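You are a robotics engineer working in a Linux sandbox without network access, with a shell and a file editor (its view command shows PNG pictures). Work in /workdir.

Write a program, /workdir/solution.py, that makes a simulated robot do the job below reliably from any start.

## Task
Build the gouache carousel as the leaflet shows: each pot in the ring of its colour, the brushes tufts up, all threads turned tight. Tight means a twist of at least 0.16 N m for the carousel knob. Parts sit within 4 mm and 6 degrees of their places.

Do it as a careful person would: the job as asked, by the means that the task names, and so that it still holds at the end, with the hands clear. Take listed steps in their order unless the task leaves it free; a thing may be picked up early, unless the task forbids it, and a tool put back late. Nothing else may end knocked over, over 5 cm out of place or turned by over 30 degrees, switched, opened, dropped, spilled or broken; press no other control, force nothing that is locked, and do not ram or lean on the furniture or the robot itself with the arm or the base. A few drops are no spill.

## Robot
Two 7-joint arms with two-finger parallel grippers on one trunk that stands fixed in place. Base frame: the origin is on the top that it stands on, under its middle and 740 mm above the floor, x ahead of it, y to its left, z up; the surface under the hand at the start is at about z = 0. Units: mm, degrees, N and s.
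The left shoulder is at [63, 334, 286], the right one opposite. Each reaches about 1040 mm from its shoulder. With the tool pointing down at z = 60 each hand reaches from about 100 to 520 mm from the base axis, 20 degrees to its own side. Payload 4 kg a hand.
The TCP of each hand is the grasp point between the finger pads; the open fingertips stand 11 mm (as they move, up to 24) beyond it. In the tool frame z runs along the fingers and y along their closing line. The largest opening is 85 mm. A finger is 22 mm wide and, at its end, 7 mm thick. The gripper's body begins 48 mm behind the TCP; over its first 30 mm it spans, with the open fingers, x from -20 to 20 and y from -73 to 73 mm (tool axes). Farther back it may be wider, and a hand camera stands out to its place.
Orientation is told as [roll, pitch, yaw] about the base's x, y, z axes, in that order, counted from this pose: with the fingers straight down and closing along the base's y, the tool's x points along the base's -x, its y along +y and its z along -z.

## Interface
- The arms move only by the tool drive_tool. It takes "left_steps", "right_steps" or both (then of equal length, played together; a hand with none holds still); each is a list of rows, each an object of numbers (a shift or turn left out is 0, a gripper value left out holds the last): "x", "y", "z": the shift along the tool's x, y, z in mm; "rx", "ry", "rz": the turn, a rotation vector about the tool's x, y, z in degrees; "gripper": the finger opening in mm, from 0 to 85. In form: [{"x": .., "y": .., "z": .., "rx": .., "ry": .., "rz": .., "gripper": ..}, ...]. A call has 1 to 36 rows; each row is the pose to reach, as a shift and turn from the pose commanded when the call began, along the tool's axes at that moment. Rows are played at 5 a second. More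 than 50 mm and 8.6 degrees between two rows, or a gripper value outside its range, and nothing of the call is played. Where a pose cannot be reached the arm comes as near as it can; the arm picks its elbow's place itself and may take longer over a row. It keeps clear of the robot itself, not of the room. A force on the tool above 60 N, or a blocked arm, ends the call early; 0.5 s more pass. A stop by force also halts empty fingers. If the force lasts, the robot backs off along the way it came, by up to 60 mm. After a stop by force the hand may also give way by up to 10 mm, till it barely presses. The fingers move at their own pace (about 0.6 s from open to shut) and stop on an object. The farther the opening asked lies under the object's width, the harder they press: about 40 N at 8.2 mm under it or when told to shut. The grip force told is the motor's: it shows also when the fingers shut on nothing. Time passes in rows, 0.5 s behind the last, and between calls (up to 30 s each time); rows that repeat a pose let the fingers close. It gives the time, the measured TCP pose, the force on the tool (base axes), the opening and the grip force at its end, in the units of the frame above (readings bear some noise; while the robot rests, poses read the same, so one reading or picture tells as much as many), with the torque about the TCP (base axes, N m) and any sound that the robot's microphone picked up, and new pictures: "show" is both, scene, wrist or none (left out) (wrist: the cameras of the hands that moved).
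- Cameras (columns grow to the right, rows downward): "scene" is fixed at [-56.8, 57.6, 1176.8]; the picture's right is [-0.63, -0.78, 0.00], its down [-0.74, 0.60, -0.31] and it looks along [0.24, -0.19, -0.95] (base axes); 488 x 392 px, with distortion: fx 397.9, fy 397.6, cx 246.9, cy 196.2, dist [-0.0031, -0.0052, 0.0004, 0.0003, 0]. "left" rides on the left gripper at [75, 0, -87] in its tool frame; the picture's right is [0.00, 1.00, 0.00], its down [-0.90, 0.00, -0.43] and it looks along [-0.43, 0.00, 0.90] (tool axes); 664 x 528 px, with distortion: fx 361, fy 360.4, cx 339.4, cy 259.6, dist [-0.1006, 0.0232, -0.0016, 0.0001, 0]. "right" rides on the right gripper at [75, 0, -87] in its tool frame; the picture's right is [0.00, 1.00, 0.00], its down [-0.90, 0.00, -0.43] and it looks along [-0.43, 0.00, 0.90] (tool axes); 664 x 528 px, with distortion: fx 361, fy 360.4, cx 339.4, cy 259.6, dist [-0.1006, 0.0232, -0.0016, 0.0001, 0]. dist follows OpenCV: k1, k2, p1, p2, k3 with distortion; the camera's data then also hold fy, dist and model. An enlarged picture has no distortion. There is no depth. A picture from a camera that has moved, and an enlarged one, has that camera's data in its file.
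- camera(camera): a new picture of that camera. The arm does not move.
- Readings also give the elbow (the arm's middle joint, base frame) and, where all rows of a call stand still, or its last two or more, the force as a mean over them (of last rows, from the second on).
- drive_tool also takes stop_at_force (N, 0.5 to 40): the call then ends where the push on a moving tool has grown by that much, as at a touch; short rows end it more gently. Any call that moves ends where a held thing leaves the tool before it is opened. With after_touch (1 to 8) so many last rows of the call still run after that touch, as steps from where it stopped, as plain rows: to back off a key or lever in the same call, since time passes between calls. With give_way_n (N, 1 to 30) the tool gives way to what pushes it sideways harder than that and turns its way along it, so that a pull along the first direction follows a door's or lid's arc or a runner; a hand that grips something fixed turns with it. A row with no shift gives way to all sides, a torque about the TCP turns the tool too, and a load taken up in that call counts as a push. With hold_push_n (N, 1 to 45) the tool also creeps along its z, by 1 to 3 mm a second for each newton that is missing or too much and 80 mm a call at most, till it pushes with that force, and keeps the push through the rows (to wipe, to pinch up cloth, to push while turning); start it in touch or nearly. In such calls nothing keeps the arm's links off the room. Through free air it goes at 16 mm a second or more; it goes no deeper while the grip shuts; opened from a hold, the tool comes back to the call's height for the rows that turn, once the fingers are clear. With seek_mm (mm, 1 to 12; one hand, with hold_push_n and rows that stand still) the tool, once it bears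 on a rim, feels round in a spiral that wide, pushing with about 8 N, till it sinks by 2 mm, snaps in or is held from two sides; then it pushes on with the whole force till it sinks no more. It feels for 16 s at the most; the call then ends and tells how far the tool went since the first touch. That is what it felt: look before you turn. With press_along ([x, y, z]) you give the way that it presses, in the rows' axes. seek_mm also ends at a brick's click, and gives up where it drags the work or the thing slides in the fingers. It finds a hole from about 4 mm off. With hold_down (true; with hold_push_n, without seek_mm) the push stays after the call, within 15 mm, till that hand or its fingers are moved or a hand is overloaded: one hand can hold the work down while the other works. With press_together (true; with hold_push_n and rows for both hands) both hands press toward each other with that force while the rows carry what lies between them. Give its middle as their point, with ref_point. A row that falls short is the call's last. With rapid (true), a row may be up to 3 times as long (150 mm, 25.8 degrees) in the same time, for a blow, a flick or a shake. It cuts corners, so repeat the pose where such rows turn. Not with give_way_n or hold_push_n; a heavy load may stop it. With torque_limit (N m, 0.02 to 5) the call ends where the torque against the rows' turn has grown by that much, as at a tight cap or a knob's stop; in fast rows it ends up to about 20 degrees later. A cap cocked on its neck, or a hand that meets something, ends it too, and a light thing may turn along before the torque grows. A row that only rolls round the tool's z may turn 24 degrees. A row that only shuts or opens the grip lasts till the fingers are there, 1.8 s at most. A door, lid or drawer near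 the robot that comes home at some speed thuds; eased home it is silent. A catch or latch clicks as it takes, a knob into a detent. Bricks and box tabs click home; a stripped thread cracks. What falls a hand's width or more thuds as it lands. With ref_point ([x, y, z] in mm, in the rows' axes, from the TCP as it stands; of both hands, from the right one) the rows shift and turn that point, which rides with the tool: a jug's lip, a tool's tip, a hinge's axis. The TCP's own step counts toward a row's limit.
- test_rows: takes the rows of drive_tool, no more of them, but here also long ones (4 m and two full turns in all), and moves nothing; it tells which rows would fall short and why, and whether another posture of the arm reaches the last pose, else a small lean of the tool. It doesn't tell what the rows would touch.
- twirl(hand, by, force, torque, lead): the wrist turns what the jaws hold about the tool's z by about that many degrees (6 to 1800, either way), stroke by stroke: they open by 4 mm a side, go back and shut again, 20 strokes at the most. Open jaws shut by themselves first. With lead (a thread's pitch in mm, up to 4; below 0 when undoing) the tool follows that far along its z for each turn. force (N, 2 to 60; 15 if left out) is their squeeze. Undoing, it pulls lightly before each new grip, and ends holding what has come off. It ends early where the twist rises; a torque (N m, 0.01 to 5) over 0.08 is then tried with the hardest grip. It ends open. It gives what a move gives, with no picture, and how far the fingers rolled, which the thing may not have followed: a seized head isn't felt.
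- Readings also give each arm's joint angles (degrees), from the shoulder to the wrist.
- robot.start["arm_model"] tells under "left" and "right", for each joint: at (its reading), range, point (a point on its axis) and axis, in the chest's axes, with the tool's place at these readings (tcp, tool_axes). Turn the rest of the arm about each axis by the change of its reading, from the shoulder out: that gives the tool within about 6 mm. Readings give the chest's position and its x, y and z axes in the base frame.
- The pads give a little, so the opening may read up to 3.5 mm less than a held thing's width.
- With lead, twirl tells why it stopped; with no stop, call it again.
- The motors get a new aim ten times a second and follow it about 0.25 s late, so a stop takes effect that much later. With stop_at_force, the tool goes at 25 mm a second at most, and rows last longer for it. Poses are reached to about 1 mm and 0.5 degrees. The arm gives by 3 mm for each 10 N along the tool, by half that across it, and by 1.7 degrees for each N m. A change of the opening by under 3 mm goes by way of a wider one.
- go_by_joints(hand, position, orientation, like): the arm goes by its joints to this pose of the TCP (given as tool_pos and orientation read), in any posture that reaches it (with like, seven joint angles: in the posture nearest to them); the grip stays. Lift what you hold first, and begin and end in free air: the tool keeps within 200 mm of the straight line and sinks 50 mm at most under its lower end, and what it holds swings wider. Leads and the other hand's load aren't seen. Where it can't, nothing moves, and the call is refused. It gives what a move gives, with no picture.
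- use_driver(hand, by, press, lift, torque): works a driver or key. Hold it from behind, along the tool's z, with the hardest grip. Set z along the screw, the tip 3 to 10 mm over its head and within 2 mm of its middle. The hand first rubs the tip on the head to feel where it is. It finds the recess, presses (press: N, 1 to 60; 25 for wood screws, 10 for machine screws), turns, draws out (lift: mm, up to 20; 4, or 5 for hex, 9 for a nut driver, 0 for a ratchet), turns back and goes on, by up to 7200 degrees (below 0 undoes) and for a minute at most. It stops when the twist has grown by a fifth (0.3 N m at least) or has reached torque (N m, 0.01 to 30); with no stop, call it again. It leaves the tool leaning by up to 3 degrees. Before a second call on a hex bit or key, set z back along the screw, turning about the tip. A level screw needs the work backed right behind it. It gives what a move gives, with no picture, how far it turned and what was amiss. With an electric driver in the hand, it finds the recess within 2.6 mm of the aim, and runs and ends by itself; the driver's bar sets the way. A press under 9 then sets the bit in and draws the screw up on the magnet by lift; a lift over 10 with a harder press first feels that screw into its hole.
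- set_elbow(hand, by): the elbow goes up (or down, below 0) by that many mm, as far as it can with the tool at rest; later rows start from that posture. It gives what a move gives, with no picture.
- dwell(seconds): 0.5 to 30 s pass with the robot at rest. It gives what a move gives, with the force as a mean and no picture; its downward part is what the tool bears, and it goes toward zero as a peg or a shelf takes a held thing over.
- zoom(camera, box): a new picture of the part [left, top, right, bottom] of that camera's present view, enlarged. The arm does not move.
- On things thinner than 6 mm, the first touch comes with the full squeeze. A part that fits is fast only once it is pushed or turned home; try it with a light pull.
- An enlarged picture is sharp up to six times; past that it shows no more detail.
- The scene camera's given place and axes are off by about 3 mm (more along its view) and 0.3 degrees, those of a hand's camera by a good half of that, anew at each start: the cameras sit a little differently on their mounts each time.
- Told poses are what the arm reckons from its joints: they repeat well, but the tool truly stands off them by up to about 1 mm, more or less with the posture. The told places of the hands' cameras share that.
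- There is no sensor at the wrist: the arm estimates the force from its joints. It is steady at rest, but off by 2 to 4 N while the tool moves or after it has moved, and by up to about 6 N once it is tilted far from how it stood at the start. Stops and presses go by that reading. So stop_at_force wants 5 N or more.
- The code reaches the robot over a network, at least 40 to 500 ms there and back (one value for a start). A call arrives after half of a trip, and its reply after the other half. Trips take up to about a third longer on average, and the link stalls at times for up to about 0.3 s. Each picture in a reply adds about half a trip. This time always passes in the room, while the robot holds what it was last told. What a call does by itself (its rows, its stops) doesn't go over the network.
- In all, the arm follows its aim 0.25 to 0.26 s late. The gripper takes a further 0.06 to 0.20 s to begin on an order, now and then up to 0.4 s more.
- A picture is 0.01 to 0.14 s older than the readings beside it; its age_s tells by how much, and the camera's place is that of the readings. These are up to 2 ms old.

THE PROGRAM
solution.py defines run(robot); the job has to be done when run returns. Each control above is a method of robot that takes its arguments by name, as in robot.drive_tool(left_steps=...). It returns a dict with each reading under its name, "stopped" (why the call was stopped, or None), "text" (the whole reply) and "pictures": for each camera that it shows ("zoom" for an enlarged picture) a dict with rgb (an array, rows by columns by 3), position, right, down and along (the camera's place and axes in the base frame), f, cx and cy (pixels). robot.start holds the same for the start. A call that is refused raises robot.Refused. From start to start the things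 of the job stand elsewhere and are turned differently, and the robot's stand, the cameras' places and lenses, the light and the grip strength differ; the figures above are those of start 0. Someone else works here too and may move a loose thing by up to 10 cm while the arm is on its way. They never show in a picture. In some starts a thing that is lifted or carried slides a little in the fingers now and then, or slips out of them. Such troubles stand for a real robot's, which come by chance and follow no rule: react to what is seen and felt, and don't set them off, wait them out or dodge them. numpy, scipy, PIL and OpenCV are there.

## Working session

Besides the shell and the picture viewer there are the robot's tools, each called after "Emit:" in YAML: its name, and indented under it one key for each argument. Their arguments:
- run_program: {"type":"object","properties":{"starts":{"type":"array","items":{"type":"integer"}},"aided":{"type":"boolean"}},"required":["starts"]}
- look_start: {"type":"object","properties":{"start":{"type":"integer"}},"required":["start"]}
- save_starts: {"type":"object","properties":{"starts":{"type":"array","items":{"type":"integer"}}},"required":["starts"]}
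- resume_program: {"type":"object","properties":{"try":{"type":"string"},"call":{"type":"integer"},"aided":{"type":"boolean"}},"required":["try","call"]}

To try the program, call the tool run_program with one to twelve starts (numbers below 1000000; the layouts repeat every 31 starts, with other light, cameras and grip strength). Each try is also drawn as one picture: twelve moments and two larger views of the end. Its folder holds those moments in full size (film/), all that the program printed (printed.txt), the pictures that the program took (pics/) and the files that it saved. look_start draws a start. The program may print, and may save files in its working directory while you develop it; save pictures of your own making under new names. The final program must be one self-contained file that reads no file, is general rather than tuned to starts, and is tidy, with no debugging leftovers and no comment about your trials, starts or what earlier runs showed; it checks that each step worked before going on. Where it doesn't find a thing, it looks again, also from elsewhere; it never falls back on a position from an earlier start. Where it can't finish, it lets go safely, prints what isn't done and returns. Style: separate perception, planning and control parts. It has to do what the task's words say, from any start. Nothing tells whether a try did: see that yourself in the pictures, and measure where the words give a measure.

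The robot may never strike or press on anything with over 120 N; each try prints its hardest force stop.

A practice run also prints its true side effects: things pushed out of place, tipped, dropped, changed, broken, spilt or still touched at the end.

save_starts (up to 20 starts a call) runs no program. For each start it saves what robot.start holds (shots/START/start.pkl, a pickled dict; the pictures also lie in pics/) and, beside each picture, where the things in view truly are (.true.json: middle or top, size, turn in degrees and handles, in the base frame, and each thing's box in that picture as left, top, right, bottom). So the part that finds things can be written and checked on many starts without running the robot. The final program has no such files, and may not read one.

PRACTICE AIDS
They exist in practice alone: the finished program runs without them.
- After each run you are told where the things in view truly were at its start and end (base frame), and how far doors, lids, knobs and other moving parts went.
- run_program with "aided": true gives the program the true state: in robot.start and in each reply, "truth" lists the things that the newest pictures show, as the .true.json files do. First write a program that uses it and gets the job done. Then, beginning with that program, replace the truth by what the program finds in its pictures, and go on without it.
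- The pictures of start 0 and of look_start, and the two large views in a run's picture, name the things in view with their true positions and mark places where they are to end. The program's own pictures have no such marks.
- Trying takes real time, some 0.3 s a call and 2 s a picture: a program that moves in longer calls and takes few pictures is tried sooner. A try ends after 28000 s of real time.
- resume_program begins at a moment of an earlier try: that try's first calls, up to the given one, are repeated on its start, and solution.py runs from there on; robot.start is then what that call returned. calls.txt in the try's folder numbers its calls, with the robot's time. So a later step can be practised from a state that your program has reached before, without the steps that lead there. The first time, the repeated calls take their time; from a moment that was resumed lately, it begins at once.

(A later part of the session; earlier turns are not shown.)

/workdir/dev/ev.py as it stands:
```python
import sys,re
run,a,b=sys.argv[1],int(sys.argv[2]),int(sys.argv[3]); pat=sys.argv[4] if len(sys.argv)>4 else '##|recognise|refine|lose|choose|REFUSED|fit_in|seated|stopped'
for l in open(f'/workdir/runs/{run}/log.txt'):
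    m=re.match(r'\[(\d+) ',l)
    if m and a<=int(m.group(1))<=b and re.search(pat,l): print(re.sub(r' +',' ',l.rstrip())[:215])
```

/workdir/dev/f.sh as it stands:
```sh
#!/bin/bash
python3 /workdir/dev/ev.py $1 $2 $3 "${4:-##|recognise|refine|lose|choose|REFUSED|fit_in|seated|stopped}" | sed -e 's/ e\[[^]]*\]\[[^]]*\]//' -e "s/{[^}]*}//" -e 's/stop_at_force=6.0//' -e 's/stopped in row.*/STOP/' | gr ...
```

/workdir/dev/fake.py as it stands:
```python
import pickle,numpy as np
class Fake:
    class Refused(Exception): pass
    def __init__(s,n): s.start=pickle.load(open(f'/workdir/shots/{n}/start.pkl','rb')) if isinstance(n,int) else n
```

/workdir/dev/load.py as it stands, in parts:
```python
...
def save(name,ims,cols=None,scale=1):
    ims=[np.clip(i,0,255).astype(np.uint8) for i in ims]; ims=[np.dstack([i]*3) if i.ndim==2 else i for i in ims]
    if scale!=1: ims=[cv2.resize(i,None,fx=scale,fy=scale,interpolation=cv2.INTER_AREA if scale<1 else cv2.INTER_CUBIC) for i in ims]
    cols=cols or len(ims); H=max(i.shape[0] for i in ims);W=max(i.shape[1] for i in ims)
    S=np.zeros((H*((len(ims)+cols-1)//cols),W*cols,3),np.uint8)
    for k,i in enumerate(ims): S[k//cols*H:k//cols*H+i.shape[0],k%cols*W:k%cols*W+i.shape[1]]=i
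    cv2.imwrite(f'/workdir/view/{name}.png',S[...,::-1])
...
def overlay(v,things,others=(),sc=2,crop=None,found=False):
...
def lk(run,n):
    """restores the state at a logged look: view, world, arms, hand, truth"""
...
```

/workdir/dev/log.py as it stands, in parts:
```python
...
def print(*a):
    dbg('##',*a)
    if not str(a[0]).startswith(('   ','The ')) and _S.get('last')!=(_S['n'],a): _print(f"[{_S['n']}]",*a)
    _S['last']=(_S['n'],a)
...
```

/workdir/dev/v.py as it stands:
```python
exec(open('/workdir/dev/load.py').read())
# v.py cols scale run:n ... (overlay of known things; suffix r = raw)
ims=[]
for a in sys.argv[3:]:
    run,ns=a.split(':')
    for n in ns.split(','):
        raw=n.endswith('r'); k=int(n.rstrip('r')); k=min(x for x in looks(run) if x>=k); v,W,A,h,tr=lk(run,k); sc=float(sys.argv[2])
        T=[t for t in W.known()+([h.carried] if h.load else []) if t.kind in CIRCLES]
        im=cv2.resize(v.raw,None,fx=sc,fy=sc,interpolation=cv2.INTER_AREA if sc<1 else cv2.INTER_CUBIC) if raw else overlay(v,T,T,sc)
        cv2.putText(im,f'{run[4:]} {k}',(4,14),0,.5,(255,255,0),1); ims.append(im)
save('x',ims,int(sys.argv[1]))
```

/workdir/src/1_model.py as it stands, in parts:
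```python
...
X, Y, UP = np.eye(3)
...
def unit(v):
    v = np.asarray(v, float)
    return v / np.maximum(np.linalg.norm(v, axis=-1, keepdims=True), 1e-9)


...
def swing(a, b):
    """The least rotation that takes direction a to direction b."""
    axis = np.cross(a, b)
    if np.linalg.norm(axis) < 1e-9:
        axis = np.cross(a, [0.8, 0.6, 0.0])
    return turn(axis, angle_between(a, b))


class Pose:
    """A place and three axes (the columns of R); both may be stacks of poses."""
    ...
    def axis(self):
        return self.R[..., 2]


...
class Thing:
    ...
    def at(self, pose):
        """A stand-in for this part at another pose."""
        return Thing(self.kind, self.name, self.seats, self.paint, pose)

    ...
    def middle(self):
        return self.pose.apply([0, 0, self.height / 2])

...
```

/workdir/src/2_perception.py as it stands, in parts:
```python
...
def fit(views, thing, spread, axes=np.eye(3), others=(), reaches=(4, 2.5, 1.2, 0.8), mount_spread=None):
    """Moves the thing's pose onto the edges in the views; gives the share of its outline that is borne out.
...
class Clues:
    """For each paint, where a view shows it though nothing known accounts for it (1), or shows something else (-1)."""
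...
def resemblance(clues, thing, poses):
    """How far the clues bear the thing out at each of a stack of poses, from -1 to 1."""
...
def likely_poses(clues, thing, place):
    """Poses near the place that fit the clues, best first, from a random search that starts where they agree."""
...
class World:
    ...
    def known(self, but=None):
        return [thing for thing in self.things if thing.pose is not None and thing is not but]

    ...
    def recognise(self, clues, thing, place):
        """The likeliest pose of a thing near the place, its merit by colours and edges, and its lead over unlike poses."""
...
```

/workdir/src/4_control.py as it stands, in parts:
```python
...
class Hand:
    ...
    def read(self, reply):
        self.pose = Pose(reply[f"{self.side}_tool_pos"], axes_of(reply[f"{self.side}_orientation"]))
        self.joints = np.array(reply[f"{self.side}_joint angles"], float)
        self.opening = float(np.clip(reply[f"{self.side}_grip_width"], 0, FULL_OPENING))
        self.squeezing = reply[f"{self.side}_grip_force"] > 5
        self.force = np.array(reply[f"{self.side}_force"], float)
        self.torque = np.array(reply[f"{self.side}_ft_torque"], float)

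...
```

```bash
cd /workdir && cat src/3_planning.py | sed -n 1,340p
```

```text
# =============================================================================
# Planning
# =============================================================================


class Kinematics:
    """One arm's joints. Planned postures keep the elbow up, with the third joint at zero."""

    def __init__(self, start, side):
        model = start["arm_model"][side]
        chest = Pose(start["chest position"], np.array(start["chest axes"]).T)
        self.limits = np.array(model["range"], float)
        self.points = chest.apply(model["point"])
        self.axes = unit(np.array(model["axis"]) @ chest.R.T)
        self.tool = chest @ Pose(model["tcp"], np.array(model["tool_axes"]).T)
        self.tool, self.points, self.axes = self.forward(-np.array(model["at"]))
        self.signs = np.sign(self.axes.sum(1))
        self.shoulder = np.append(self.points[0, :2], self.points[1, 2])
        self.upper, self.fore, self.wrist = np.diff([*self.points[[1, 3, 5], 2], self.tool.p[2]])

    def forward(self, joints):
        """The tool's pose and each joint's place and axis, for a stack of postures."""
        joints = np.asarray(joints, float)
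        stack = joints.shape[:-1]
        frame = Pose(np.zeros(stack + (3,)), np.broadcast_to(np.eye(3), stack + (3, 3)))
        points, axes = [], []
        for i, (point, axis) in enumerate(zip(self.points, self.axes)):
            points.append(frame.apply(point))
            axes.append(frame.R @ axis)
            R = turn(axis, joints[..., i])
            frame = frame @ Pose(point - R @ point, R)
        return frame @ self.tool, np.stack(points, -2), np.stack(axes, -2)

    def inverse(self, pose):
        """Postures for a stack of poses, and the degrees that each has to spare."""
        reach = pose.p - self.wrist * pose.axis - self.shoulder
        span = np.linalg.norm(reach, axis=-1)
        cosine = (span ** 2 - self.upper ** 2 - self.fore ** 2) / (2 * self.upper * self.fore)
        bend = np.arccos(np.clip(cosine, -1, 1))
        lean = np.degrees(np.arctan2(np.hypot(reach[..., 0], reach[..., 1]), reach[..., 2])
                          - np.arctan2(self.fore * np.sin(bend), self.upper + self.fore * np.cos(bend)))
        swivel, bend = azimuth(reach), np.degrees(bend)
        forearm = turn(UP, swivel) @ turn(Y, lean + bend)
        rest = np.swapaxes(forearm, -1, -2) @ pose.R @ self.tool.R.T
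        pitch = np.degrees(np.arccos(np.clip(rest[..., 2, 2], -1, 1)))
        roll = np.degrees(np.arctan2(rest[..., 2, 1], -rest[..., 2, 0]))
        joints = self.signs * np.stack([swivel, lean, 0 * lean, bend, azimuth(rest[..., 2]), pitch, roll], -1)
        spare = np.minimum(joints - self.limits[:, 0], self.limits[:, 1] - joints)
        spare = np.minimum((spare - [40, 10, 0, 0, 20, 0, 5]).min(-1), np.minimum(pitch - 12, bend - 18))
        return joints, spare

    def link_balls(self, points):
        """Balls along the upper arm and the forearm, from the joints' places."""
        shoulder, elbow, wrist = (points[..., i, None, :] for i in (1, 3, 5))
        upper = shoulder + np.linspace(0.4, 1, 6)[:, None] * (elbow - shoulder)
        fore = elbow + np.linspace(0.2, 1, 6)[:, None] * (wrist - elbow)
        return np.concatenate([upper, fore], -2), np.array([50] * 5 + [58] + [46] * 5 + [50], float)


def capsule_distance(points, capsules):
    """The distance of points to the nearest capsule (rows of two ends and a radius)."""
    if not len(capsules):
        return np.full(points.shape[:-1], np.inf)
    capsules = np.asarray(capsules, float)
    start, along = capsules[:, :3], capsules[:, 3:6] - capsules[:, :3]
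    length2 = np.maximum((along ** 2).sum(1), 1e-6)
    ahead = points @ along.T - (start * along).sum(1)
    share = np.clip(ahead / length2, 0, 1)
    square = (points ** 2).sum(-1)[..., None] - 2 * points @ start.T + (start ** 2).sum(1)
    return (np.sqrt(np.maximum(square - 2 * share * ahead + share ** 2 * length2, 0)) - capsules[:, 6]).min(-1)


def cylinder_distance(points, cylinders):
    """The distance of points to the nearest standing cylinder (rows of x, y, radius, top)."""
    if not len(cylinders):
        return np.full(points.shape[:-1], np.inf)
    cylinders = np.asarray(cylinders, float)
    out = np.hypot(points[..., :1] - cylinders[:, 0], points[..., 1:2] - cylinders[:, 1]) - cylinders[:, 2]
    over = points[..., 2:] - cylinders[:, 3]
    return (np.hypot(np.maximum(out, 0), np.maximum(over, 0)) + np.minimum(np.maximum(out, over), 0)).min(-1)


def capsule_balls(capsules):
    """Balls (x, y, z, radius) strung along capsules."""
    return np.array([(*at, c[6]) for c in np.asarray(capsules, float)
                     for at in np.linspace(c[:3], c[3:6], 2 + int(2 * np.linalg.norm(c[3:6] - c[:3]) / c[6]))])


class Room:
    """All that a hand can run into: table, walls, leaflet, parts and the robot itself."""

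    MAST = [(0, 0, 0, 0, 0, 40, 52), (-115, 0, 98, 52, 0, 98, 34),
            (-5, 0, 105, -165, 0, 760, 27), (-120, -40, 830, -120, 40, 830, 90)]
    FURNITURE_GAP, ROBOT_GAP, ARM_GAP = 12.0, 6.0, 12.0

    def __init__(self, hands, world):
        self.hands, self.world = hands, world
        # Until the walls and the leaflet have been seen, they are taken to be close.
        self.far_wall = max(680.0, max(hand.pose.p[0] for hand in hands) + 120)
        self.left_wall = max(470.0, max(hand.pose.p[1] for hand in hands) + 120)
        self.leaflet = None
        self.fixed = list(self.MAST)
        for x, y, z in (hand.arm.shoulder for hand in hands):
            self.fixed += [(x, y, 0, x, y, 140, 48), (x, y, 210, x, y, z, 58)]

    def arm_capsules(self, hand, joints=None):
        """The moving links of an arm, with its gripper."""
        tool, points, _ = hand.arm.forward(hand.joints if joints is None else joints)
        spread = hand.opening / 2 + 7
        parts = [([0, 0, -300], [0, 0, -120], 42), ([0, -45, -65], [0, 45, -65], 32),
                 ([-42, 0, -100], [80, 0, -100], 24), ([60, -28, -150], [60, 28, -150], 22)]
        parts += [([0, side * spread, -35], [0, side * spread, 12], 14) for side in (-1, 1)]
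        if hand.load is not None:
            thing, hold = hand.load
            parts.append((hold.p, hold.apply(thing.height * UP), thing.radius))
        return [(*points[1], *points[3], 54), (*points[3], *points[5], 48)] + [
            (*tool.apply(a), *tool.apply(b), radius) for a, b, radius in parts]

    def leaflet_balls(self):
        if self.leaflet is None:
            return np.zeros((0, 4))
        front, right, left = self.leaflet
        return np.array([(front + share * LEAFLET_DEPTH + 8, y, share * LEAFLET_HEIGHT - 4, 20)
                         for share in np.linspace(0.06, 0.96, 12) for y in np.linspace(right + 25, left - 25, 17)])

    def blockers(self, hand):
        """Balls for all that can hide the table from a hand's camera, apart from the parts."""
        own = hand_balls(hand.opening)
        own = own[(own[:, 2] > -100) & (own[:, 0] < 45)] + [0, 0, 0, 1.5]
        capsules = self.fixed + self.arm_capsules(hand.partner) + self.arm_capsules(hand)[:1]
        return np.vstack([placed(own, hand.pose), capsule_balls(capsules), self.leaflet_balls()])

    def leaflet_distance(self, points):
        if self.leaflet is None:
            return np.full(points.shape[:-1], np.inf)
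        front, right, left = self.leaflet
        face = unit([-LEAFLET_HEIGHT, 0, LEAFLET_DEPTH])
        return np.maximum.reduce([(points - front * X) @ face, points[..., 2] - LEAFLET_HEIGHT,
                                  right - points[..., 1], points[..., 1] - left])

    def furniture_distance(self, points):
        return np.minimum.reduce([self.far_wall - points[..., 0], self.left_wall - points[..., 1],
                                  self.leaflet_distance(points)])

    def ground(self, points):
        """The height of the table, or of the rack's plate, under the points."""
        rack = self.world.rack.pose
        if rack is None:
            return 0.0
        offsets = np.abs(((points - rack.p) @ rack.R)[..., :2] - [RACK_LENGTH / 2 - 6, 0])
        return (offsets < [RACK_LENGTH / 2 + 4, RACK_WIDTH / 2 + 4]).all(-1) * (RACK_PLATE + 0.5)

    def part_solids(self, skip=()):
        """The parts as standing cylinders and, where they lie, as capsules."""
        cylinders, capsules = [], []
        for thing in self.world.known():
            if thing in skip:
                continue
            for x, y, radius, low, high in SOLIDS[thing.kind]:
                foot, top = thing.pose.apply([[x, y, low], [x, y, high]])
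                if abs(thing.pose.axis[2]) > 0.99:
                    cylinders.append((top[0], top[1], radius, max(top[2], foot[2])))
                elif radius > 50:
                    spokes = (radius - 12) * heading(np.arange(0, 180, 12.0)) @ thing.pose.R.T
                    capsules += [(*(top - spoke), *(top + spoke), 14.0) for spoke in spokes]
                else:
                    inset = min(0.5 * radius, (high - low) / 2) * thing.pose.axis
                    capsules.append((*(foot + inset), *(top - inset), 1.1 * radius))
        return np.reshape(cylinders, (-1, 4)), np.reshape(capsules, (-1, 7))

    def part_distance(self, points, skip=()):
        cylinders, capsules = self.part_solids(skip)
        out = np.full(points.shape[:-1], 200.0)
        low = points[..., 2] < max(cylinders[:, 3].max(initial=0), capsules[:, [2, 5]].max(initial=0)) + 110
        out[low] = np.minimum(cylinder_distance(points[low], cylinders), capsule_distance(points[low], capsules))
        return out

    def body(self, hand, joints, opening, load):
        """Centres and radii of the balls of an arm and its load, for a stack of postures."""
        tool, points, _ = hand.arm.forward(joints)
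        balls = hand_balls(opening)
        if load is not None:
            balls = np.vstack([placed(load[0].balls(), load[1]), balls])
        links, link_radii = hand.arm.link_balls(points)
        return np.concatenate([tool.apply(balls[:, :3]), links], -2), np.concatenate([balls[:, 3], link_radii])

    def clearance(self, hand, joints, opening, load=None, skip=(), alone=False, reaching=False):
        """The least gap round the arm for a stack of postures; load is (thing, pose in the hand).

        Alone, the other arm is taken to make way. Reaching, the fingers may come down to the table."""
        centres, radii = self.body(hand, joints, opening, load)
        gaps = [self.furniture_distance(centres) - self.FURNITURE_GAP, self.part_distance(centres, skip),
                capsule_distance(centres, self.fixed) - self.ROBOT_GAP,
                centres[..., 2] + (np.where(radii < 5, 20, -3) if reaching else 0)]
        shoulder = hand.partner.arm.shoulder
        other = [(*shoulder, *(shoulder + 170 * UP), 60)] if alone else self.arm_capsules(hand.partner)
        gaps.append(capsule_distance(centres, other) - self.ARM_GAP)
        return (np.minimum.reduce(gaps) - radii).min(-1)

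    def in_sight(self, hand, eyes, targets):
        """Whether neither the robot nor the leaflet stands between each eye and its target."""
        share = np.linspace(0.05, 0.95, 19)[:, None]
        points = eyes[..., None, :] + share * (targets - eyes)[..., None, :]
        gap = np.minimum(self.leaflet_distance(points), capsule_distance(points, self.fixed))
        return (gap - 24 * share[:, 0]).min(-1) > 0


class Paths:
    """Chooses postures, paths and viewpoints in a room."""

    TRAVEL_GAP = 12.0

    def __init__(self, room):
        self.room = room

    def rate(self, hand, stages, opening, reserve=3.0, **how):
        """For stacks of poses that the tool passes in turn: the last postures and the least gaps.

        The gap is minus infinity where a joint would have less than the reserve (degrees) to spare."""
        joints, spare = (np.array(a) for a in zip(*(hand.arm.inverse(poses) for poses in stages)))
        steady = np.abs(np.diff(joints, axis=0)).max((0, 2), initial=0) < 45
        usable = np.flatnonzero((spare.min(0) > reserve) & steady)
        gap = np.full(joints.shape[1], -np.inf)
        gap[usable] = np.inf
        for stage in joints:
            usable = usable[gap[usable] > 0]
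            for chunk in np.array_split(usable, len(usable) // 60 + 1) if len(usable) else ():
                gap[chunk] = np.minimum(gap[chunk], self.room.clearance(hand, stage[chunk], opening, **how))
        return joints[-1], gap

    def route(self, hand, goal, alone=False, attempts=1000):
        """Postures that lead the arm to the goal posture by free straight joint moves."""
        def gaps(postures):
            return self.room.clearance(hand, np.asarray(postures), hand.opening, hand.load, alone=alone)

        start = hand.joints
        start_gap, goal_gap = gaps([start, goal])
        if goal_gap < 0:
            raise NoWay("the goal is not free")

        def free(a, b):
            postures = np.linspace(a, b, 3 + int(np.abs(b - a).max() / 2.0))
            need = np.full(len(postures), self.TRAVEL_GAP)
            for end, gap in ((start, start_gap), (goal, goal_gap)):
                need = np.minimum(need, gap - 1 + 0.5 * np.maximum(np.abs(postures - end).max(1) - 4, 0))
            return all((gaps(postures[part]) >= need[part]).all() for part in (np.s_[::5], np.s_[:]))

        def lifted(posture, rise):
            joints, spare = hand.arm.inverse(hand.arm.forward(posture)[0].raised(rise))
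            return joints if spare > 1 and np.abs(joints - posture).max() < 70 else posture

        def routes():
            yield from self.detours(hand, goal)
            yield [goal]
            for rise in (25, 50, 90, 150, 230):
                first, last = lifted(start, rise), lifted(goal, rise)
                yield [lifted((start + goal) / 2, rise), goal]
                yield [first, goal]
                yield [last, goal]
                yield [first, last, goal]
            random = np.random.default_rng(0)
            for attempt in range(attempts):
                rise = random.choice([40, 90, 160])
                spread = np.array([25, 15, 0, 20, 25, 25, 50]) * min(0.4 + attempt / 300, 1.6)
                via = start + random.uniform(0.2, 0.8) * (goal - start) + random.normal(0, 1, 7) * spread
                via, spare = hand.arm.inverse(hand.arm.forward(via)[0])
                if spare > 3 and gaps([via])[0] > self.TRAVEL_GAP:
                    yield [via, goal]
                    yield [lifted(start, rise), via, lifted(goal, rise), goal]

        for route in routes():
            legs = [(a, b) for a, b in zip([start] + route, route) if b is goal or np.abs(b - a).max() > 0.5]
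            if all(free(a, b) for a, b in legs):
                return [posture for a, b in legs for posture in self.hops(hand, a, b)]
        raise NoWay("no free path")

    def detours(self, hand, goal):
        """Routes on which a load goes round the carousel rather than over it, and stays over the table."""
        world = self.room.world
        if hand.load is None or world.wheel.seat is None:
            return
        middle = Thing(hand.load[0].kind, pose=hand.load[1]).middle
        start, end = hand.arm.forward([hand.joints, goal])[0].apply(middle)
        centre, wide = world.wheel.pose.p, WHEEL_RADIUS + 40.0
        begins, ends = (azimuth(point - centre) for point in (start, end))
        first, last = (np.hypot(*(point - centre)[:2]) for point in (start, end))
        if min(first, last) < 20 or max(first, last) < WHEEL_RADIUS:
            return
        shorter = (ends - begins + 180) % 360 - 180
        for sweep in (shorter, shorter - math.copysign(360, shorter)):
            lead, trail = (np.degrees(np.arccos(min(wide / far, 1))) if far > wide else 25.0 for far in (first, last))
            arc = abs(sweep) - lead - trail
            angles = begins + np.sign(sweep) * (lead + np.linspace(0, arc, 2 + int(arc / 60))) if arc > 0 else np.zeros(0)
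            corners = np.vstack([start, centre + wide * heading(angles[:1] if arc < 12 else angles), end])[:, :2]
            places = np.vstack([np.linspace(a, b, 2 + int(np.linalg.norm(b - a) / 260))[1:] for a, b in zip(corners, corners[1:])])
            shares = np.cumsum(np.linalg.norm(np.diff(np.vstack([start[:2], places]), axis=0), axis=1))
            shares, places = shares[:-1] / shares[-1], places[:-1]
            axes = hand.arm.forward(hand.joints + shares[:, None] * (goal - hand.joints))[0].R
            for rise in (0, 25, 60):
                levels = start[2] + shares * (end[2] - start[2]) + rise
                vias, spare = hand.arm.inverse(Pose(np.column_stack([places, levels]) - axes @ middle, axes))
                if (spare > 1).all():
                    yield [*vias, goal]

    def hops(self, hand, a, b):
        """Splits a joint move until the tool stays near the chord of each piece."""
        places = hand.arm.forward(np.linspace(a, b, 15))[0].p
        stray = capsule_distance(places, [(*places[0], *places[-1], 0)]).max()
        sink = min(places[0, 2], places[-1, 2]) - places[:, 2].min()
        if stray < 130 and sink < 30 and np.abs(b - a).max() < 170:
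            return [b]
        return self.hops(hand, a, (a + b) / 2) + self.hops(hand, (a + b) / 2, b)

    def rests(self, hand, postures, margin):
        """Postures, nearest first, in which this arm keeps clear of the other one's given postures.

        The list is None if it is clear of them where it stands."""
        other = hand.partner
        swept = np.vstack([np.linspace(a, b, 2 + int(np.abs(b - a).max() / 8)) for a, b in zip(postures, postures[1:])])
        centres, radii = self.room.body(other, swept, other.opening, other.load)

        def clear(joints):
            return (capsule_distance(centres, self.room.arm_capsules(hand, joints)) - radii).min() > margin

        if clear(hand.joints):
            return None
        return list(itertools.islice(filter(clear, self.high_postures(hand)), 4))

    def high_postures(self, hand):
        """Free postures with the hand well above the table, nearest first."""
        bearing, reach, level = (a.ravel() for a in np.meshgrid(np.arange(-75, 76, 15.0), [270, 380, 520], [330, 450, 560]))
        poses = Pose(hand.arm.shoulder * [1, 1, 0] + reach[:, None] * heading(bearing) + level[:, None] * UP,
                     tool_axes(bearing, 10.0))
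        joints, gap = self.rate(hand, [poses], hand.opening, load=hand.load)
        joints = joints[gap > 25]
        return joints[np.argsort(np.abs(joints - hand.joints)[:, :6].sum(1))]

    def viewpoints(self, hand, target, distance, slants=(0, 12, 25, 36, 46), shun=(), alone=True):
        """Tool poses from which the hand's camera sees the target, as (cost, hand, pose), best first.
```

```bash
cd /workdir && cat src/3_planning.py | sed -n 340,667p
```

```text
        The slant is that of the line of sight, which should not come from near the eyes to be shunned."""
        yaw, slant, far = (a.ravel() for a in np.meshgrid(
            np.arange(0, 360, 20.0), sorted({s * sign for s in slants for sign in (-1, 1)}), [1.0, 1.25, 0.85, 1.6]))
        aim = CAMERA_SLANT - 11.0
        axes = tool_axes(yaw, aim + slant)
        sight = axes @ turn(Y, -aim)[:, 2]
        eyes = target - (far * distance)[:, None] * sight
        poses = Pose(eyes - axes @ CAMERA_MOUNT.p, axes)
        joints, gap = self.rate(hand, [poses], hand.opening, load=hand.load, alone=alone)
        cost = np.abs(slant) + 60 * np.abs(far - 1) + 0.3 * np.abs(joints - hand.joints).max(1)
        for eye in shun:
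            cost += 3 * np.maximum(45 - angle_between(eye - target, -sight), 0)
        good = np.flatnonzero((gap > self.TRAVEL_GAP + 6) & self.room.in_sight(hand, eyes, target))
        return [(cost[i], hand, poses[i]) for i in good[np.argsort(cost[good])]]

    def calibration_poses(self, hand, centre):
        """Poses over the centre at two heights, with the hand turned one way and the other way round."""
        yaws = np.arange(0, 360, 15.0)
        high, low = (Pose(np.tile(centre + level * UP, (len(yaws), 1)), tool_axes(yaws)) for level in (290.0, 135.0))
        joints, gap = self.rate(hand, [high, low], hand.opening, alone=True)
        half = len(yaws) // 2
        roll = np.abs(joints[:, 6])
        cost = np.where(np.minimum(gap, np.roll(gap, half)) > self.TRAVEL_GAP,
                        np.maximum(roll, np.roll(roll, half)) + 0.2 * np.abs(joints[:, 6] - hand.joints[6]), np.inf)
        if not np.isfinite(cost.min()):
            raise NoWay(f"the {hand.side} hand does not get over the base")
        first = cost.argmin()
        second = (first + half) % len(yaws)
        return [high[first], low[first], low[second], high[second]]


# A way to hold a part. The lean is the tool's tilt when the part is upright; the pads
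# take it by its axis at the station, which lies off their middle and back from their tips.
Grip = namedtuple("Grip", "cost lean station off back")
# One pick and place: the tool's poses at both ends, the part's pose at the goal, the openings.
Transfer = namedtuple("Transfer", "cost hand thing pick opening place goal seat")


def backed(tools, by):
    """Tool poses moved up by so much, as nearly as that goes without a shift along the closing line."""
    closing = tools.R[..., 1]
    return tools.shifted(by * unit(UP - closing * closing[..., 2:]))


@contextlib.contextmanager
def supposing(poses):
    """Gives things other poses (None to take them away) for a while."""
    real = {thing: thing.pose for thing in poses}
    try:
        for thing, pose in poses.items():
            thing.pose = pose
        yield
    finally:
        for thing, pose in real.items():
            thing.pose = pose


class Transfers:
    """Chooses the hand, the grip and the turn of the wrist that bring a part to a goal."""

    STATIONS = {"pot": [34.0, 20.0, 8.0], "cup": [32.0, 20.0, 8.0], "knob": [28.0, 21.0], "bearing": [9.0, 5.0],
                "wheel": [44.0], "brush": [88.0, 70.0, 108.0, 124.0, 50.0, 141.0, 30.0, 14.0]}
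    BITES = [(0, 0, 12), (3, 0, 7.5), (8, 0, 5), (12, 5, 5), (12, -5, 5), (20, 8, 2.5), (20, -8, 2.5), (24, 0, 2.5)]
    LOOK_RISE, NEAR_RISE = 105.0, 36.0

    def __init__(self, room, paths):
        self.room, self.paths, self.world = room, paths, room.world
        self.failed = []

    @staticmethod
    def width(thing):
        return 2 * (HUB_RADIUS if thing.kind == "wheel" else thing.radius)

    @staticmethod
    def hover_rise(thing, seat):
        """How high above its goal a part is held for the last look."""
        if seat is None:
            return 60.0
        return {"bearing": 100.0, "wheel": 85.0, "knob": 55.0, "brush": 62.0}.get(thing.kind, 70.0)

    def mouth(self, thing, seat):
        """How high above its goal a part can first touch its seat."""
        if seat is None:
            return 6.0
        if seat in SEATS:
            return SEATS[seat][2] - WHEEL_FLOOR
        return SPINDLE_TOP - self.goal(thing, seat).p[2]

    def goal(self, thing, seat):
        """Where a part is let go; the bearing ring slides the last bit, since the spindle would meet the palm."""
        return self.world.seat_pose(seat).raised(6.0 if thing.kind == "bearing" else 0.0)

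    def hold(self, thing, grip):
        """The part's pose in the hand."""
        axes = tool_axes(0.0, grip.lean).T
        at = np.array([grip.off, 0, finger_reach(self.width(thing)) - grip.back])
        return Pose(at - grip.station * axes[:, 2], axes)

    def grips(self, thing, goal, seat):
        """The grips in which the part keeps clear of the hand's body, cheapest first."""
        ideal = 15 * round((angle_between(thing.pose.axis, UP) + angle_between(goal.axis, UP)) / 30)
        leans = {sign * (ideal + more) for sign in (-1, 1) for more in range(-48, 49, 12) if abs(ideal + more) <= 180}
        if thing.kind == "wheel" or seat == "on the thread":
            ideal, leans = 0, [0]
        elif thing.kind == "brush" and seat is not None:
            ideal, leans = 60, [-65, -55, -45, 52, 60, 70, 80, 90]
        stations = self.STATIONS[thing.kind][:1 if thing.standing or seat == "on the thread" else 3 if seat else None]
        body = hand_balls(self.width(thing))
        body, balls = body[body[:, 3] > 5], thing.balls()
        out = []
        for lean, (rank, station), (cost, off, back) in itertools.product(
                leans, enumerate(stations), [(0, 0, 18)] if thing.kind == "wheel" else self.BITES):
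            grip = Grip(cost + 0.6 * abs(abs(lean) - ideal) + 6 * rank, lean, station, off, back)
            held = placed(balls, self.hold(thing, grip))
            if (np.linalg.norm(held[:, None, :3] - body[:, :3], axis=2) - held[:, 3:] - body[:, 3]).min() > 3:
                out.append(grip)
        return sorted(out)

    @staticmethod
    def frames(pose):
        """The frames of a round part at this pose, turned in steps about its axis."""
        level = np.cross(UP, pose.axis)
        closing = unit(level) if np.linalg.norm(level) > 0.2 else pose.R[:, 1]
        axes = np.column_stack([np.cross(closing, pose.axis), closing, pose.axis]) @ turn(UP, np.arange(0, 360, 10.0))
        return Pose(np.tile(pose.p, (len(axes), 1)), axes)

    @staticmethod
    def working_poses(tools, seat):
        """The poses that the tool takes at a seat: it rolls with the knob, and draws back from a brush."""
        if seat == "on the thread":
            return [tools @ Pose(0 * UP, turn(UP, roll)) for roll in (160, 120, 80, 40, 0)]
        return [tools.shifted(-45 * tools.axis), tools] if seat in TUBES else [tools]

    def reaches(self, hand, thing, pose, hold, seat=None, picking=False):
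        """The tool's poses for the part at this pose, with the cost and opening of each that is free."""
        tools = self.frames(pose) @ hold.inverse()
        width, hover = self.width(thing), self.hover_rise(thing, seat)
        costs, openings = np.full(len(tools.p), np.inf), np.zeros(len(tools.p))
        stages = [backed(tools, rise) for rise in ((0, self.NEAR_RISE, 70, self.LOOK_RISE) if picking else (0, hover / 2, hover))]
        stages[:1] = self.working_poses(tools, seat)
        slope = np.abs(tools.R[:, 2, 1])
        for margin, extra in ((13, 0), (8, 8), (5, 20)) if picking else ((16 if seat == "on the thread" else 7, 0),):
            corners = tools.apply([(x * FINGER_WIDTH / 2, y * ((width + margin) / 2 + 7), finger_reach(width))
                                   for x in (-1, 1) for y in (-1, 1)])
            tried = np.flatnonzero(((corners[..., 2] - self.room.ground(corners)).min(1) > 1.0)
                                   & (tools.axis[:, 2] < 0.05) & (slope < (0.66 if picking else 0.1)))
            if not len(tried) or costs.min() < 25:
                continue
            joints, gap = self.paths.rate(hand, [stage[tried] for stage in stages], width + margin,
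                                          skip=(thing,), alone=True, reaching=True)
            roll = 0.2 * np.abs(joints[:, 6] - 75) if seat == "on the thread" else 0.05 * np.abs(joints[:, 6])
            cost = (extra + 4 * np.maximum(7 - gap, 0) + 0.5 * np.maximum(18 - gap, 0) + 40 * slope[tried]
                    + roll + 0.03 * np.abs(joints - hand.joints).max(1))
            better = (gap > 1.2) & (cost < costs[tried])
            costs[tried[better]], openings[tried[better]] = cost[better], width + margin
        free = np.isfinite(costs)
        return tools[free], costs[free], openings[free]

    def picker(self, thing):
        """A function of hand and grip that gives the ways to pick the thing up as it lies now, and remembers them."""
        pose = thing.pose
        return functools.lru_cache(maxsize=None)(
            lambda hand, grip: self.reaches(hand, thing, pose, self.hold(thing, grip), picking=True))

    def plan(self, thing, goal, seat, picker=None):
        """The cheapest single transfer to the goal pose, or None."""
        picker, options = picker or self.picker(thing), []
        for grip in self.grips(thing, goal, seat):
            if options and grip.cost + 8 > min(option.cost for option in options):
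                break
            for hand in self.room.hands:
                picks, pick_costs, openings = picker(hand, grip)
                if not len(pick_costs):
                    continue
                places, place_costs, _ = self.reaches(hand, thing, goal, self.hold(thing, grip), seat)
                if not len(place_costs):
                    continue
                rolls = [hand.arm.inverse(tools)[0][:, 6] for tools in (picks, places)]
                costs = grip.cost + pick_costs[:, None] + place_costs + 0.04 * np.abs(rolls[0][:, None] - rolls[1])
                for old in self.failed:
                    if old.hand is hand and np.linalg.norm(old.pick.p - thing.middle) < 100:
                        alike = Rotation.from_matrix(picks.R @ old.pick.R.T).magnitude() < 0.6
                        costs += (12 + 25 * alike)[:, None]
                if thing.kind == "wheel":
                    turned = azimuth(places.R[:, :, 1]) - azimuth(picks.R[:, :, 1])[:, None]
                    costs += 0.15 * angle_between(heading(azimuth(thing.pose.R[:, 0]) + turned), X)
                i, j = np.unravel_index(costs.argmin(), costs.shape)
                options.append(Transfer(costs[i, j], hand, thing, picks[i], openings[i], places[j], goal, seat))
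        return min(options, key=lambda option: option.cost, default=None)

    def passable(self, transfer, attempts=60):
        """Whether paths are readily found for the empty hand to the part and for the part to its goal."""
        hand, thing = copy.copy(transfer.hand), transfer.thing
        above, hover = (hand.arm.inverse(pose)[0] for pose in (
            backed(transfer.pick, self.LOOK_RISE), transfer.place.raised(self.hover_rise(thing, transfer.seat))))
        try:
            hand.opening = transfer.opening
            self.paths.route(hand, above, True, attempts)
            hand.joints, hand.opening, hand.load = above, self.width(thing), (thing, self.expected_hold(thing, transfer.pick))
            with supposing({thing: None}):
                self.paths.route(hand, hover, True, attempts)
        except NoWay:
            return False
        return True

    def choose(self, things):
        """The best transfer of one of the things to a free seat, or else one that prepares for it."""
        seats = self.world.free_seats(things[0])[:1 if things[0].kind == "brush" else None]
        in_the_way = self.under_wheel() if things[0].kind == "wheel" else []
        for thing in in_the_way:
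            transfer = self.plan_aside(thing)
            if transfer is not None:
                return transfer
        if in_the_way or not seats:
            raise NoWay(f"the place for the {things[0].name} is not free")
        for attempts in (30, 30, 60, 60, 200, 200):
            options = [self.plan(thing, self.goal(thing, seat), seat) for thing in things for seat in seats]
            best = min((option for option in options if option is not None), key=lambda option: option.cost, default=None)
            if best is None:
                break
            if self.passable(best, attempts):
                return best
            self.failed.append(best)
        for prepare, thing in itertools.product((self.plan_aside, self.plan_room), things):
            transfer = prepare(thing, seats[0])
            if transfer is not None:
                return transfer
        raise NoWay(f"there is no way to bring the {things[0].name} to its place")

    def follow(self, transfer, pick, before):
        """The pick pose after a new look at the thing, which was thought to be at the pose before."""
        hand, thing = transfer.hand, transfer.thing
        moved = Pose(thing.pose.p, swing(before.axis, thing.pose.axis)) @ Pose(-before.p) @ pick
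        if np.linalg.norm(moved.p - pick.p) > 15 or angle_between(before.axis, thing.pose.axis) > 8:
            raise Trouble(f"the {thing.name} has moved")
        stages = [backed(moved, rise)[None] for rise in (self.NEAR_RISE, 0)]
        if self.paths.rate(hand, stages, transfer.opening, 0.0, skip=(thing,), alone=True, reaching=True)[1][0] < 0.01:
            raise Trouble(f"there is no room for the fingers round the {thing.name}")
        return moved

    @staticmethod
    def expected_hold(thing, tool):
        """The part's pose in the hand once the fingers have shut on it and drawn it to their middle."""
        hold = tool.inverse() @ thing.pose
        across = unit(np.cross(Y, hold.axis))
        axes = np.column_stack([across, Y, np.cross(across, Y)])
        if thing.kind == "wheel":
            axes = swing(hold.axis, axes[:, 2]) @ hold.R
        along = hold.axis @ -hold.p
        return Pose((hold.p + along * hold.axis) * [1, 0, 1] - along * axes[:, 2], axes)

    def placement(self, hand, goal, seat, near):
        """The tool's pose, like the one given, that brings the held thing to the goal, and the opening to let go."""
        thing, hold = hand.load
        now = near @ hold
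        tools, costs, releases = self.reaches(hand, thing, Pose(goal.p, swing(now.axis, goal.axis) @ now.R), hold, seat)
        if not len(costs):
            raise NoWay(f"there is no room to put the {thing.name} down")
        turns = np.degrees(Rotation.from_matrix(tools.R @ near.R.T).magnitude())
        best = (costs + np.minimum(turns, 10 + 0.2 * turns)).argmin()
        return tools[best], releases[best]

    def under_wheel(self):
        """The things that stand where the wheel is to go."""
        world = self.world
        return [thing for thing in world.known(but=world.wheel)
                if thing.seat is None and thing not in (world.base, world.rack)
                and (np.linalg.norm(placed(thing.balls(), thing.pose)[:, :2] - world.base.pose.p[:2], axis=1)
                     - thing.balls()[:, 3]).min() < WHEEL_RADIUS + 6]

    def free_spots(self, thing, near):
        """Places on the table, out of everything's way and in easy reach, best first."""
        spots = Sheet((160, -650), (600, 700), 25.0).points.reshape(-1, 3).astype(float)
        size = thing.height / 2 + 10 if thing.kind == "brush" else thing.radius + 8
        gap = np.minimum.reduce([
            self.room.part_distance(spots + 3 * UP, (thing,)), self.room.furniture_distance(spots) - 50,
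            capsule_distance(spots, self.room.fixed) - 40,
            np.linalg.norm(spots - self.world.base.pose.p, axis=1) - WHEEL_RADIUS - 10]) - size
        reach = np.min([np.abs(np.hypot(*(spots - hand.arm.shoulder)[:, :2].T) - 420) for hand in self.room.hands], 0)
        far = np.linalg.norm((spots - near)[:, :2], axis=1)
        cost = far + 8 * np.maximum(35 - gap, 0) + 3 * np.maximum(reach - 100, 0)
        chosen = []
        for i in np.argsort(cost):
            if gap[i] > 10 and far[i] > 70 and self.world.on_table(spots[i], size + 50) and all(
                    np.linalg.norm(spots[i] - other) > 90 for other in chosen):
                chosen.append(spots[i])
        return chosen

    def resting_poses(self, thing, near):
        """Poses on free places of the table in which the part can be put down: upright ones, then lying ones."""
        spots = self.free_spots(thing, near)
        upright = [Pose(spot) for spot in spots[:12] if thing.kind != "brush"]
        lying = [Pose(spot + thing.radius * UP - thing.height / 2 * axis, swing(UP, axis))
                 for spot in spots[:6] for axis in heading(np.arange(0, 360, 60.0)) if thing.kind not in ("wheel", "bearing")]
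        return upright + lying

    def plan_aside(self, thing, seat=None):
        """A transfer to a free place on the table, from which there is a way on to the seat if one is given."""
        picker = self.picker(thing)
        for rest in self.resting_poses(thing, thing.middle):
            transfer = self.plan(thing, rest, None, picker)
            if transfer is None or not self.passable(transfer):
                continue
            with supposing({thing: rest}):
                if seat is None or self.plan(thing, self.goal(thing, seat), seat) is not None or (
                        not thing.upright and thing.kind != "brush" and self.plan(thing, Pose(thing.middle * [1, 1, 0]), None)):
                    return transfer
        return None

    def plan_room(self, thing, seat):
        """A transfer that takes away one of the neighbours that keep the fingers from the thing."""
        world = self.world
        spots = placed(thing.balls(), thing.pose)[:, :3]
        gaps = {other: np.linalg.norm(spots - other.middle, axis=1).min() for other in world.known(but=thing)
                if other.kind in ("pot", "cup", "brush") or other.kind in ("knob", "bearing") and other.seat is None}
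        near = sorted((other for other in gaps if gaps[other] < 110), key=lambda other: gaps[other] + 20 * bool(other.seat))[:5]
        for count in (1, 2, 3, len(near)):
            for group in itertools.combinations(near, count):
                with supposing(dict.fromkeys(group)):
                    picker = self.picker(thing)
                    helps = any(len(picker(hand, grip)[1]) for grip in self.grips(thing, thing.pose, None)[:60]
                                for hand in self.room.hands)
                for other in group if helps else ():
                    transfer = self.plan_aside(other)
                    if transfer is not None:
                        return transfer
        return None
```

```bash
cd /workdir && bash dev/f.sh 021_start11 50 130 "##|recognise|refine|lose|choose" 230 | head -50; OMP_NUM_THREADS=1 python3 dev/v.py 3 0.66 021_start11:60r,63r,66r
```

```text
[52 141s] ## DROP bearing ring at [ 328. -113. 124.]
[55 144s] ## Trouble: the bearing ring slipped out of the fingers
[60 153s] recognise bearing ring n1 at [ 237.01 -117.74 19.13] -> mid [ 235.49 -113.34 6.19] axis [ 0.01 0.01 -1. ] merit 1.40 lead 0.32 truth [('bearing ring', [236.0, -113.0, 12.0])]
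[63 161s] recognise bearing ring n2 at [ 235.49 -113.34 6.19] -> mid [ 235.36 -113.57 5.44] axis [ 0.09 0.04 -1. ] merit 1.16 lead 1.16 truth [('bearing ring', [236.0, -113.0, 12.0])]
[66 168s] recognise bearing ring n3 at [ 235.36 -113.57 5.44] -> mid [ 233.88 -112.69 15.07] axis [ 0.44 0.13 -0.89] merit 1.10 lead 1.10 truth [('bearing ring', [236.0, -113.0, 12.0])]
[66 168s] choose cost 41 lean 19/15 opening 67.0
[66 168s] ## The left hand takes the bearing ring to: on the base
[70 187s] refine [ 236.1 -110.17 10.64] truth [[236.0, -113.0, 12.0]] mid [ 233.87 -110.79 15.07]
[72 190s] refine [ 236.46 -111.67 10.64] truth [[236.0, -113.0, 12.0]] mid [ 234.21 -112.24 15.07]
[74 194s] lose bearing ring [ 234.21 -112.24 15.07] pick
[74 194s] ## Trouble: the fingers shut to 44 mm on the bearing ring
[81 206s] recognise bearing ring n1 at [ 241.84 -114.55 20. ] -> mid [ 238.79 -107.68 10.61] axis [-0.22 0.02 0.98] merit 1.44 lead 0.86 truth [('bearing ring', [239.0, -108.0, 12.0])]
[84 217s] recognise bearing ring n2 at [ 238.79 -107.68 10.61] -> mid [ 238.57 -108.04 6.57] axis [ 0.1 -0.03 -0.99] merit 1.07 lead 1.07 truth [('bearing ring', [239.0, -108.0, 12.0])]
[87 226s] recognise bearing ring n3 at [ 238.57 -108.04 6.57] -> mid [ 237.1 -106.96 16.29] axis [-0.47 0.02 0.88] merit 1.00 lead 1.00 truth [('bearing ring', [239.0, -108.0, 12.0])]
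[87 226s] choose cost 40 lean 5/33 opening 67.0
[87 226s] ## The right hand takes the bearing ring to: on the base
[90 241s] refine [ 239.9 -105.85 11.88] truth [[239.0, -108.0, 12.0]] mid [ 237.53 -105.77 16.29]
[92 244s] refine [ 239.63 -105.78 11.88] truth [[239.0, -108.0, 12.0]] mid [ 237.26 -105.77 16.29]
[94 248s] lose bearing ring [ 237.26 -105.77 16.29] pick
[95 249s] ## Trouble: the bearing ring slipped out of the fingers
[103 267s] recognise bearing ring n1 at [ 243.36 -106.63 19.99] -> mid [ 241.62 -100.84 26.9 ] axis [ 0.79 -0.2 -0.59] merit 0.79 lead 0.24 truth [('bearing ring', [239.0, -102.0, 12.0])]
[105 272s] recognise bearing ring n2 at [ 241.62 -100.84 26.9 ] -> mid [ 237.93 -101.62 10.59] axis [-0.22 0.05 -0.97] merit 1.23 lead 0.66 truth [('bearing ring', [239.0, -102.0, 12.0])]
[110 285s] lose violet pot [ 147.8 -138.46 20. ] update
[110 285s] recognise bearing ring n3 at [ 237.93 -101.62 10.59] -> mid [ 236.77 -101.08 16.19] axis [ 0.17 -0.23 -0.96] merit 1.09 lead 1.09 truth [('bearing ring', [239.0, -102.0, 12.0])]
[114 295s] recognise violet pot n1 at [ 147.78 -139.97 16.99] -> mid [ 148.95 -140.14 20.48] axis [-0.05 0.08 1. ] merit 1.73 lead 0.85 truth [('small violet gouache pot', [148.0, -139.0, 20.0])]
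[117 304s] recognise violet pot n2 at [ 148.95 -140.14 20.48] -> mid [ 148.61 -138.45 20.12] axis [-0.03 -0.02 1. ] merit 1.62 lead 0.79 truth [('small violet gouache pot', [148.0, -139.0, 20.0])]
[120 312s] recognise violet pot n3 at [ 148.61 -138.45 20.12] -> mid [ 148.1 -138.18 19.85] axis [ 0.01 -0.02 1. ] merit 1.45 lead 0.73 truth [('small violet gouache pot', [148.0, -139.0, 20.0])]
[120 312s] choose cost 38 lean 31/15 opening 67.0
[120 312s] ## The right hand takes the bearing ring to: on the base
[124 333s] refine [237.87 -97.9 11.39] truth [[239.0, -102.0, 12.0]] mid [237.02 -96.76 16.19]
[126 336s] refine [236.33 -92.66 11.39] truth [[239.0, -102.0, 12.0]] mid [235.49 -91.52 16.19]
[128 340s] lose bearing ring [235.49 -91.52 16.19] pick
[128 340s] ## Trouble: the fingers shut to 44 mm on the bearing ring
```

View /workdir/view/x.png

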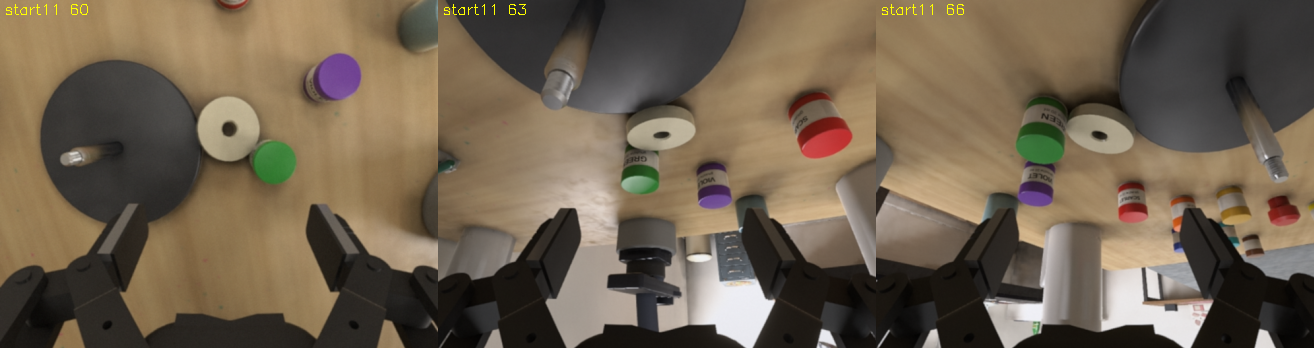

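```bash
cd /workdir && cat > dev/t50.py <<'EOF'
exec(open('/workdir/dev/load.py').read())
run=sys.argv[1]; ns=[int(x) for x in sys.argv[2].split(',')]
S=[lk(run,n) for n in ns]; W=S[-1][1]; th=W.bearing
tr=[t for t in S[-1][4] if 'bearing' in t['name']][0]; print(tr)
c=np.array(tr['centre'],float); views=[s[0] for s in S]
out=unit((W.base.pose.p-c)*[1,1,0]); ax=unit(UP*math.cos(0.27)-out*math.sin(0.27))
ims=[]
for vs in ([views[0]],[views[1]],[views[2]],views):
    g=th.at(Pose(c-5*ax,swing(UP,ax)))
    sup=fit(vs,g,[3,3,3,6,6,6],others=W.known(but=th),reaches=(4,2.5,1.5,1.2,.8,.6))
    cl=[Clues(v,W,th) for v in vs]
    print(g.middle,g.pose.axis,round(g.lowest,1),round(sup,2),resemblance(cl,g,g.pose).round(2))
ims=[overlay(v,[g],W.known(but=th),3,40) for v in views]
pose,m,l=W.recognise(cl,th,c); g=th.at(pose); print(g.middle,pose.axis,m,l)
ims+=[overlay(v,[g],W.known(but=th),3,40) for v in views]
for p in likely_poses(cl,th,c):
    g=th.at(p); a=(g.middle.copy(),p.axis.copy(),resemblance(cl,g,g.pose).round(2)); sup=fit(views,g,[3,3,3,6,6,6],others=W.known(but=th),reaches=(4,2.5,1.5,1.2,.8,.6)); print(*a,'->',g.middle,g.pose.axis,round(sup,2),resemblance(cl,g,g.pose).round(2))
save('x',ims,3)
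EOF
OMP_NUM_THREADS=1 python3 dev/t50.py 021_start11 60,63,66
```

```text
{'name': 'bearing ring', 'centre': [236.0, -113.0, 12.0], 'size': [54.0, 51.0, 10.0], 'yaw': 62.0, 'tilt': 164, 'foot_top_z': [-3.0, 27.0]}
[ 235.68 -113.16   10.42] [-0.24 -0.03  0.97] -1.1 0.75 0.66
[ 236.07 -112.29   11.1 ] [-0.27 -0.03  0.96] -1.1 0.91 0.39
[ 235.77 -113.51   11.07] [-0.27 -0.03  0.96] -1.1 0.93 0.46
[ 235.82 -113.2    11.32] [-0.27 -0.03  0.96] -0.9 0.72 0.52
[ 234.02 -112.6    15.48] [ 0.45  0.11 -0.89] 1.107446131926481 1.107446131926481
[ 234.82 -113.36   16.5 ] [-0.53 -0.11  0.84] 0.58 -> [ 234.11 -112.72   15.48] [-0.45 -0.1   0.89] 0.52 0.56
[ 234.82 -113.36   16.5 ] [ 0.53  0.11 -0.84] 0.56 -> [ 234.02 -112.6    15.48] [ 0.45  0.11 -0.89] 0.55 0.56
[ 234.28 -112.91   16.94] [ 0.52  0.14 -0.85] 0.58 -> [ 234.   -112.66   15.36] [ 0.45  0.11 -0.89] 0.52 0.56
[ 234.28 -112.91   16.94] [-0.52 -0.14  0.85] 0.57 -> [ 234.   -112.83   15.25] [-0.45 -0.12  0.89] 0.51 0.55
[ 235.5  -114.21   16.25] [-0.46 -0.27  0.85] 0.57 -> [ 233.8  -112.93   15.23] [-0.42 -0.18  0.89] 0.44 0.56
[ 235.5  -114.21   16.25] [ 0.46  0.27 -0.85] 0.55 -> [ 233.77 -112.82   15.32] [ 0.42  0.18 -0.89] 0.49 0.55
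[ 236.8  -113.43   17.87] [ 0.58  0.16 -0.8 ] 0.57 -> [ 234.02 -112.66   15.4 ] [ 0.45  0.12 -0.89] 0.52 0.56
[ 236.8  -113.43   17.87] [-0.58 -0.16  0.8 ] 0.54 -> [ 234.06 -112.73   15.45] [-0.45 -0.11  0.89] 0.48 0.55
```

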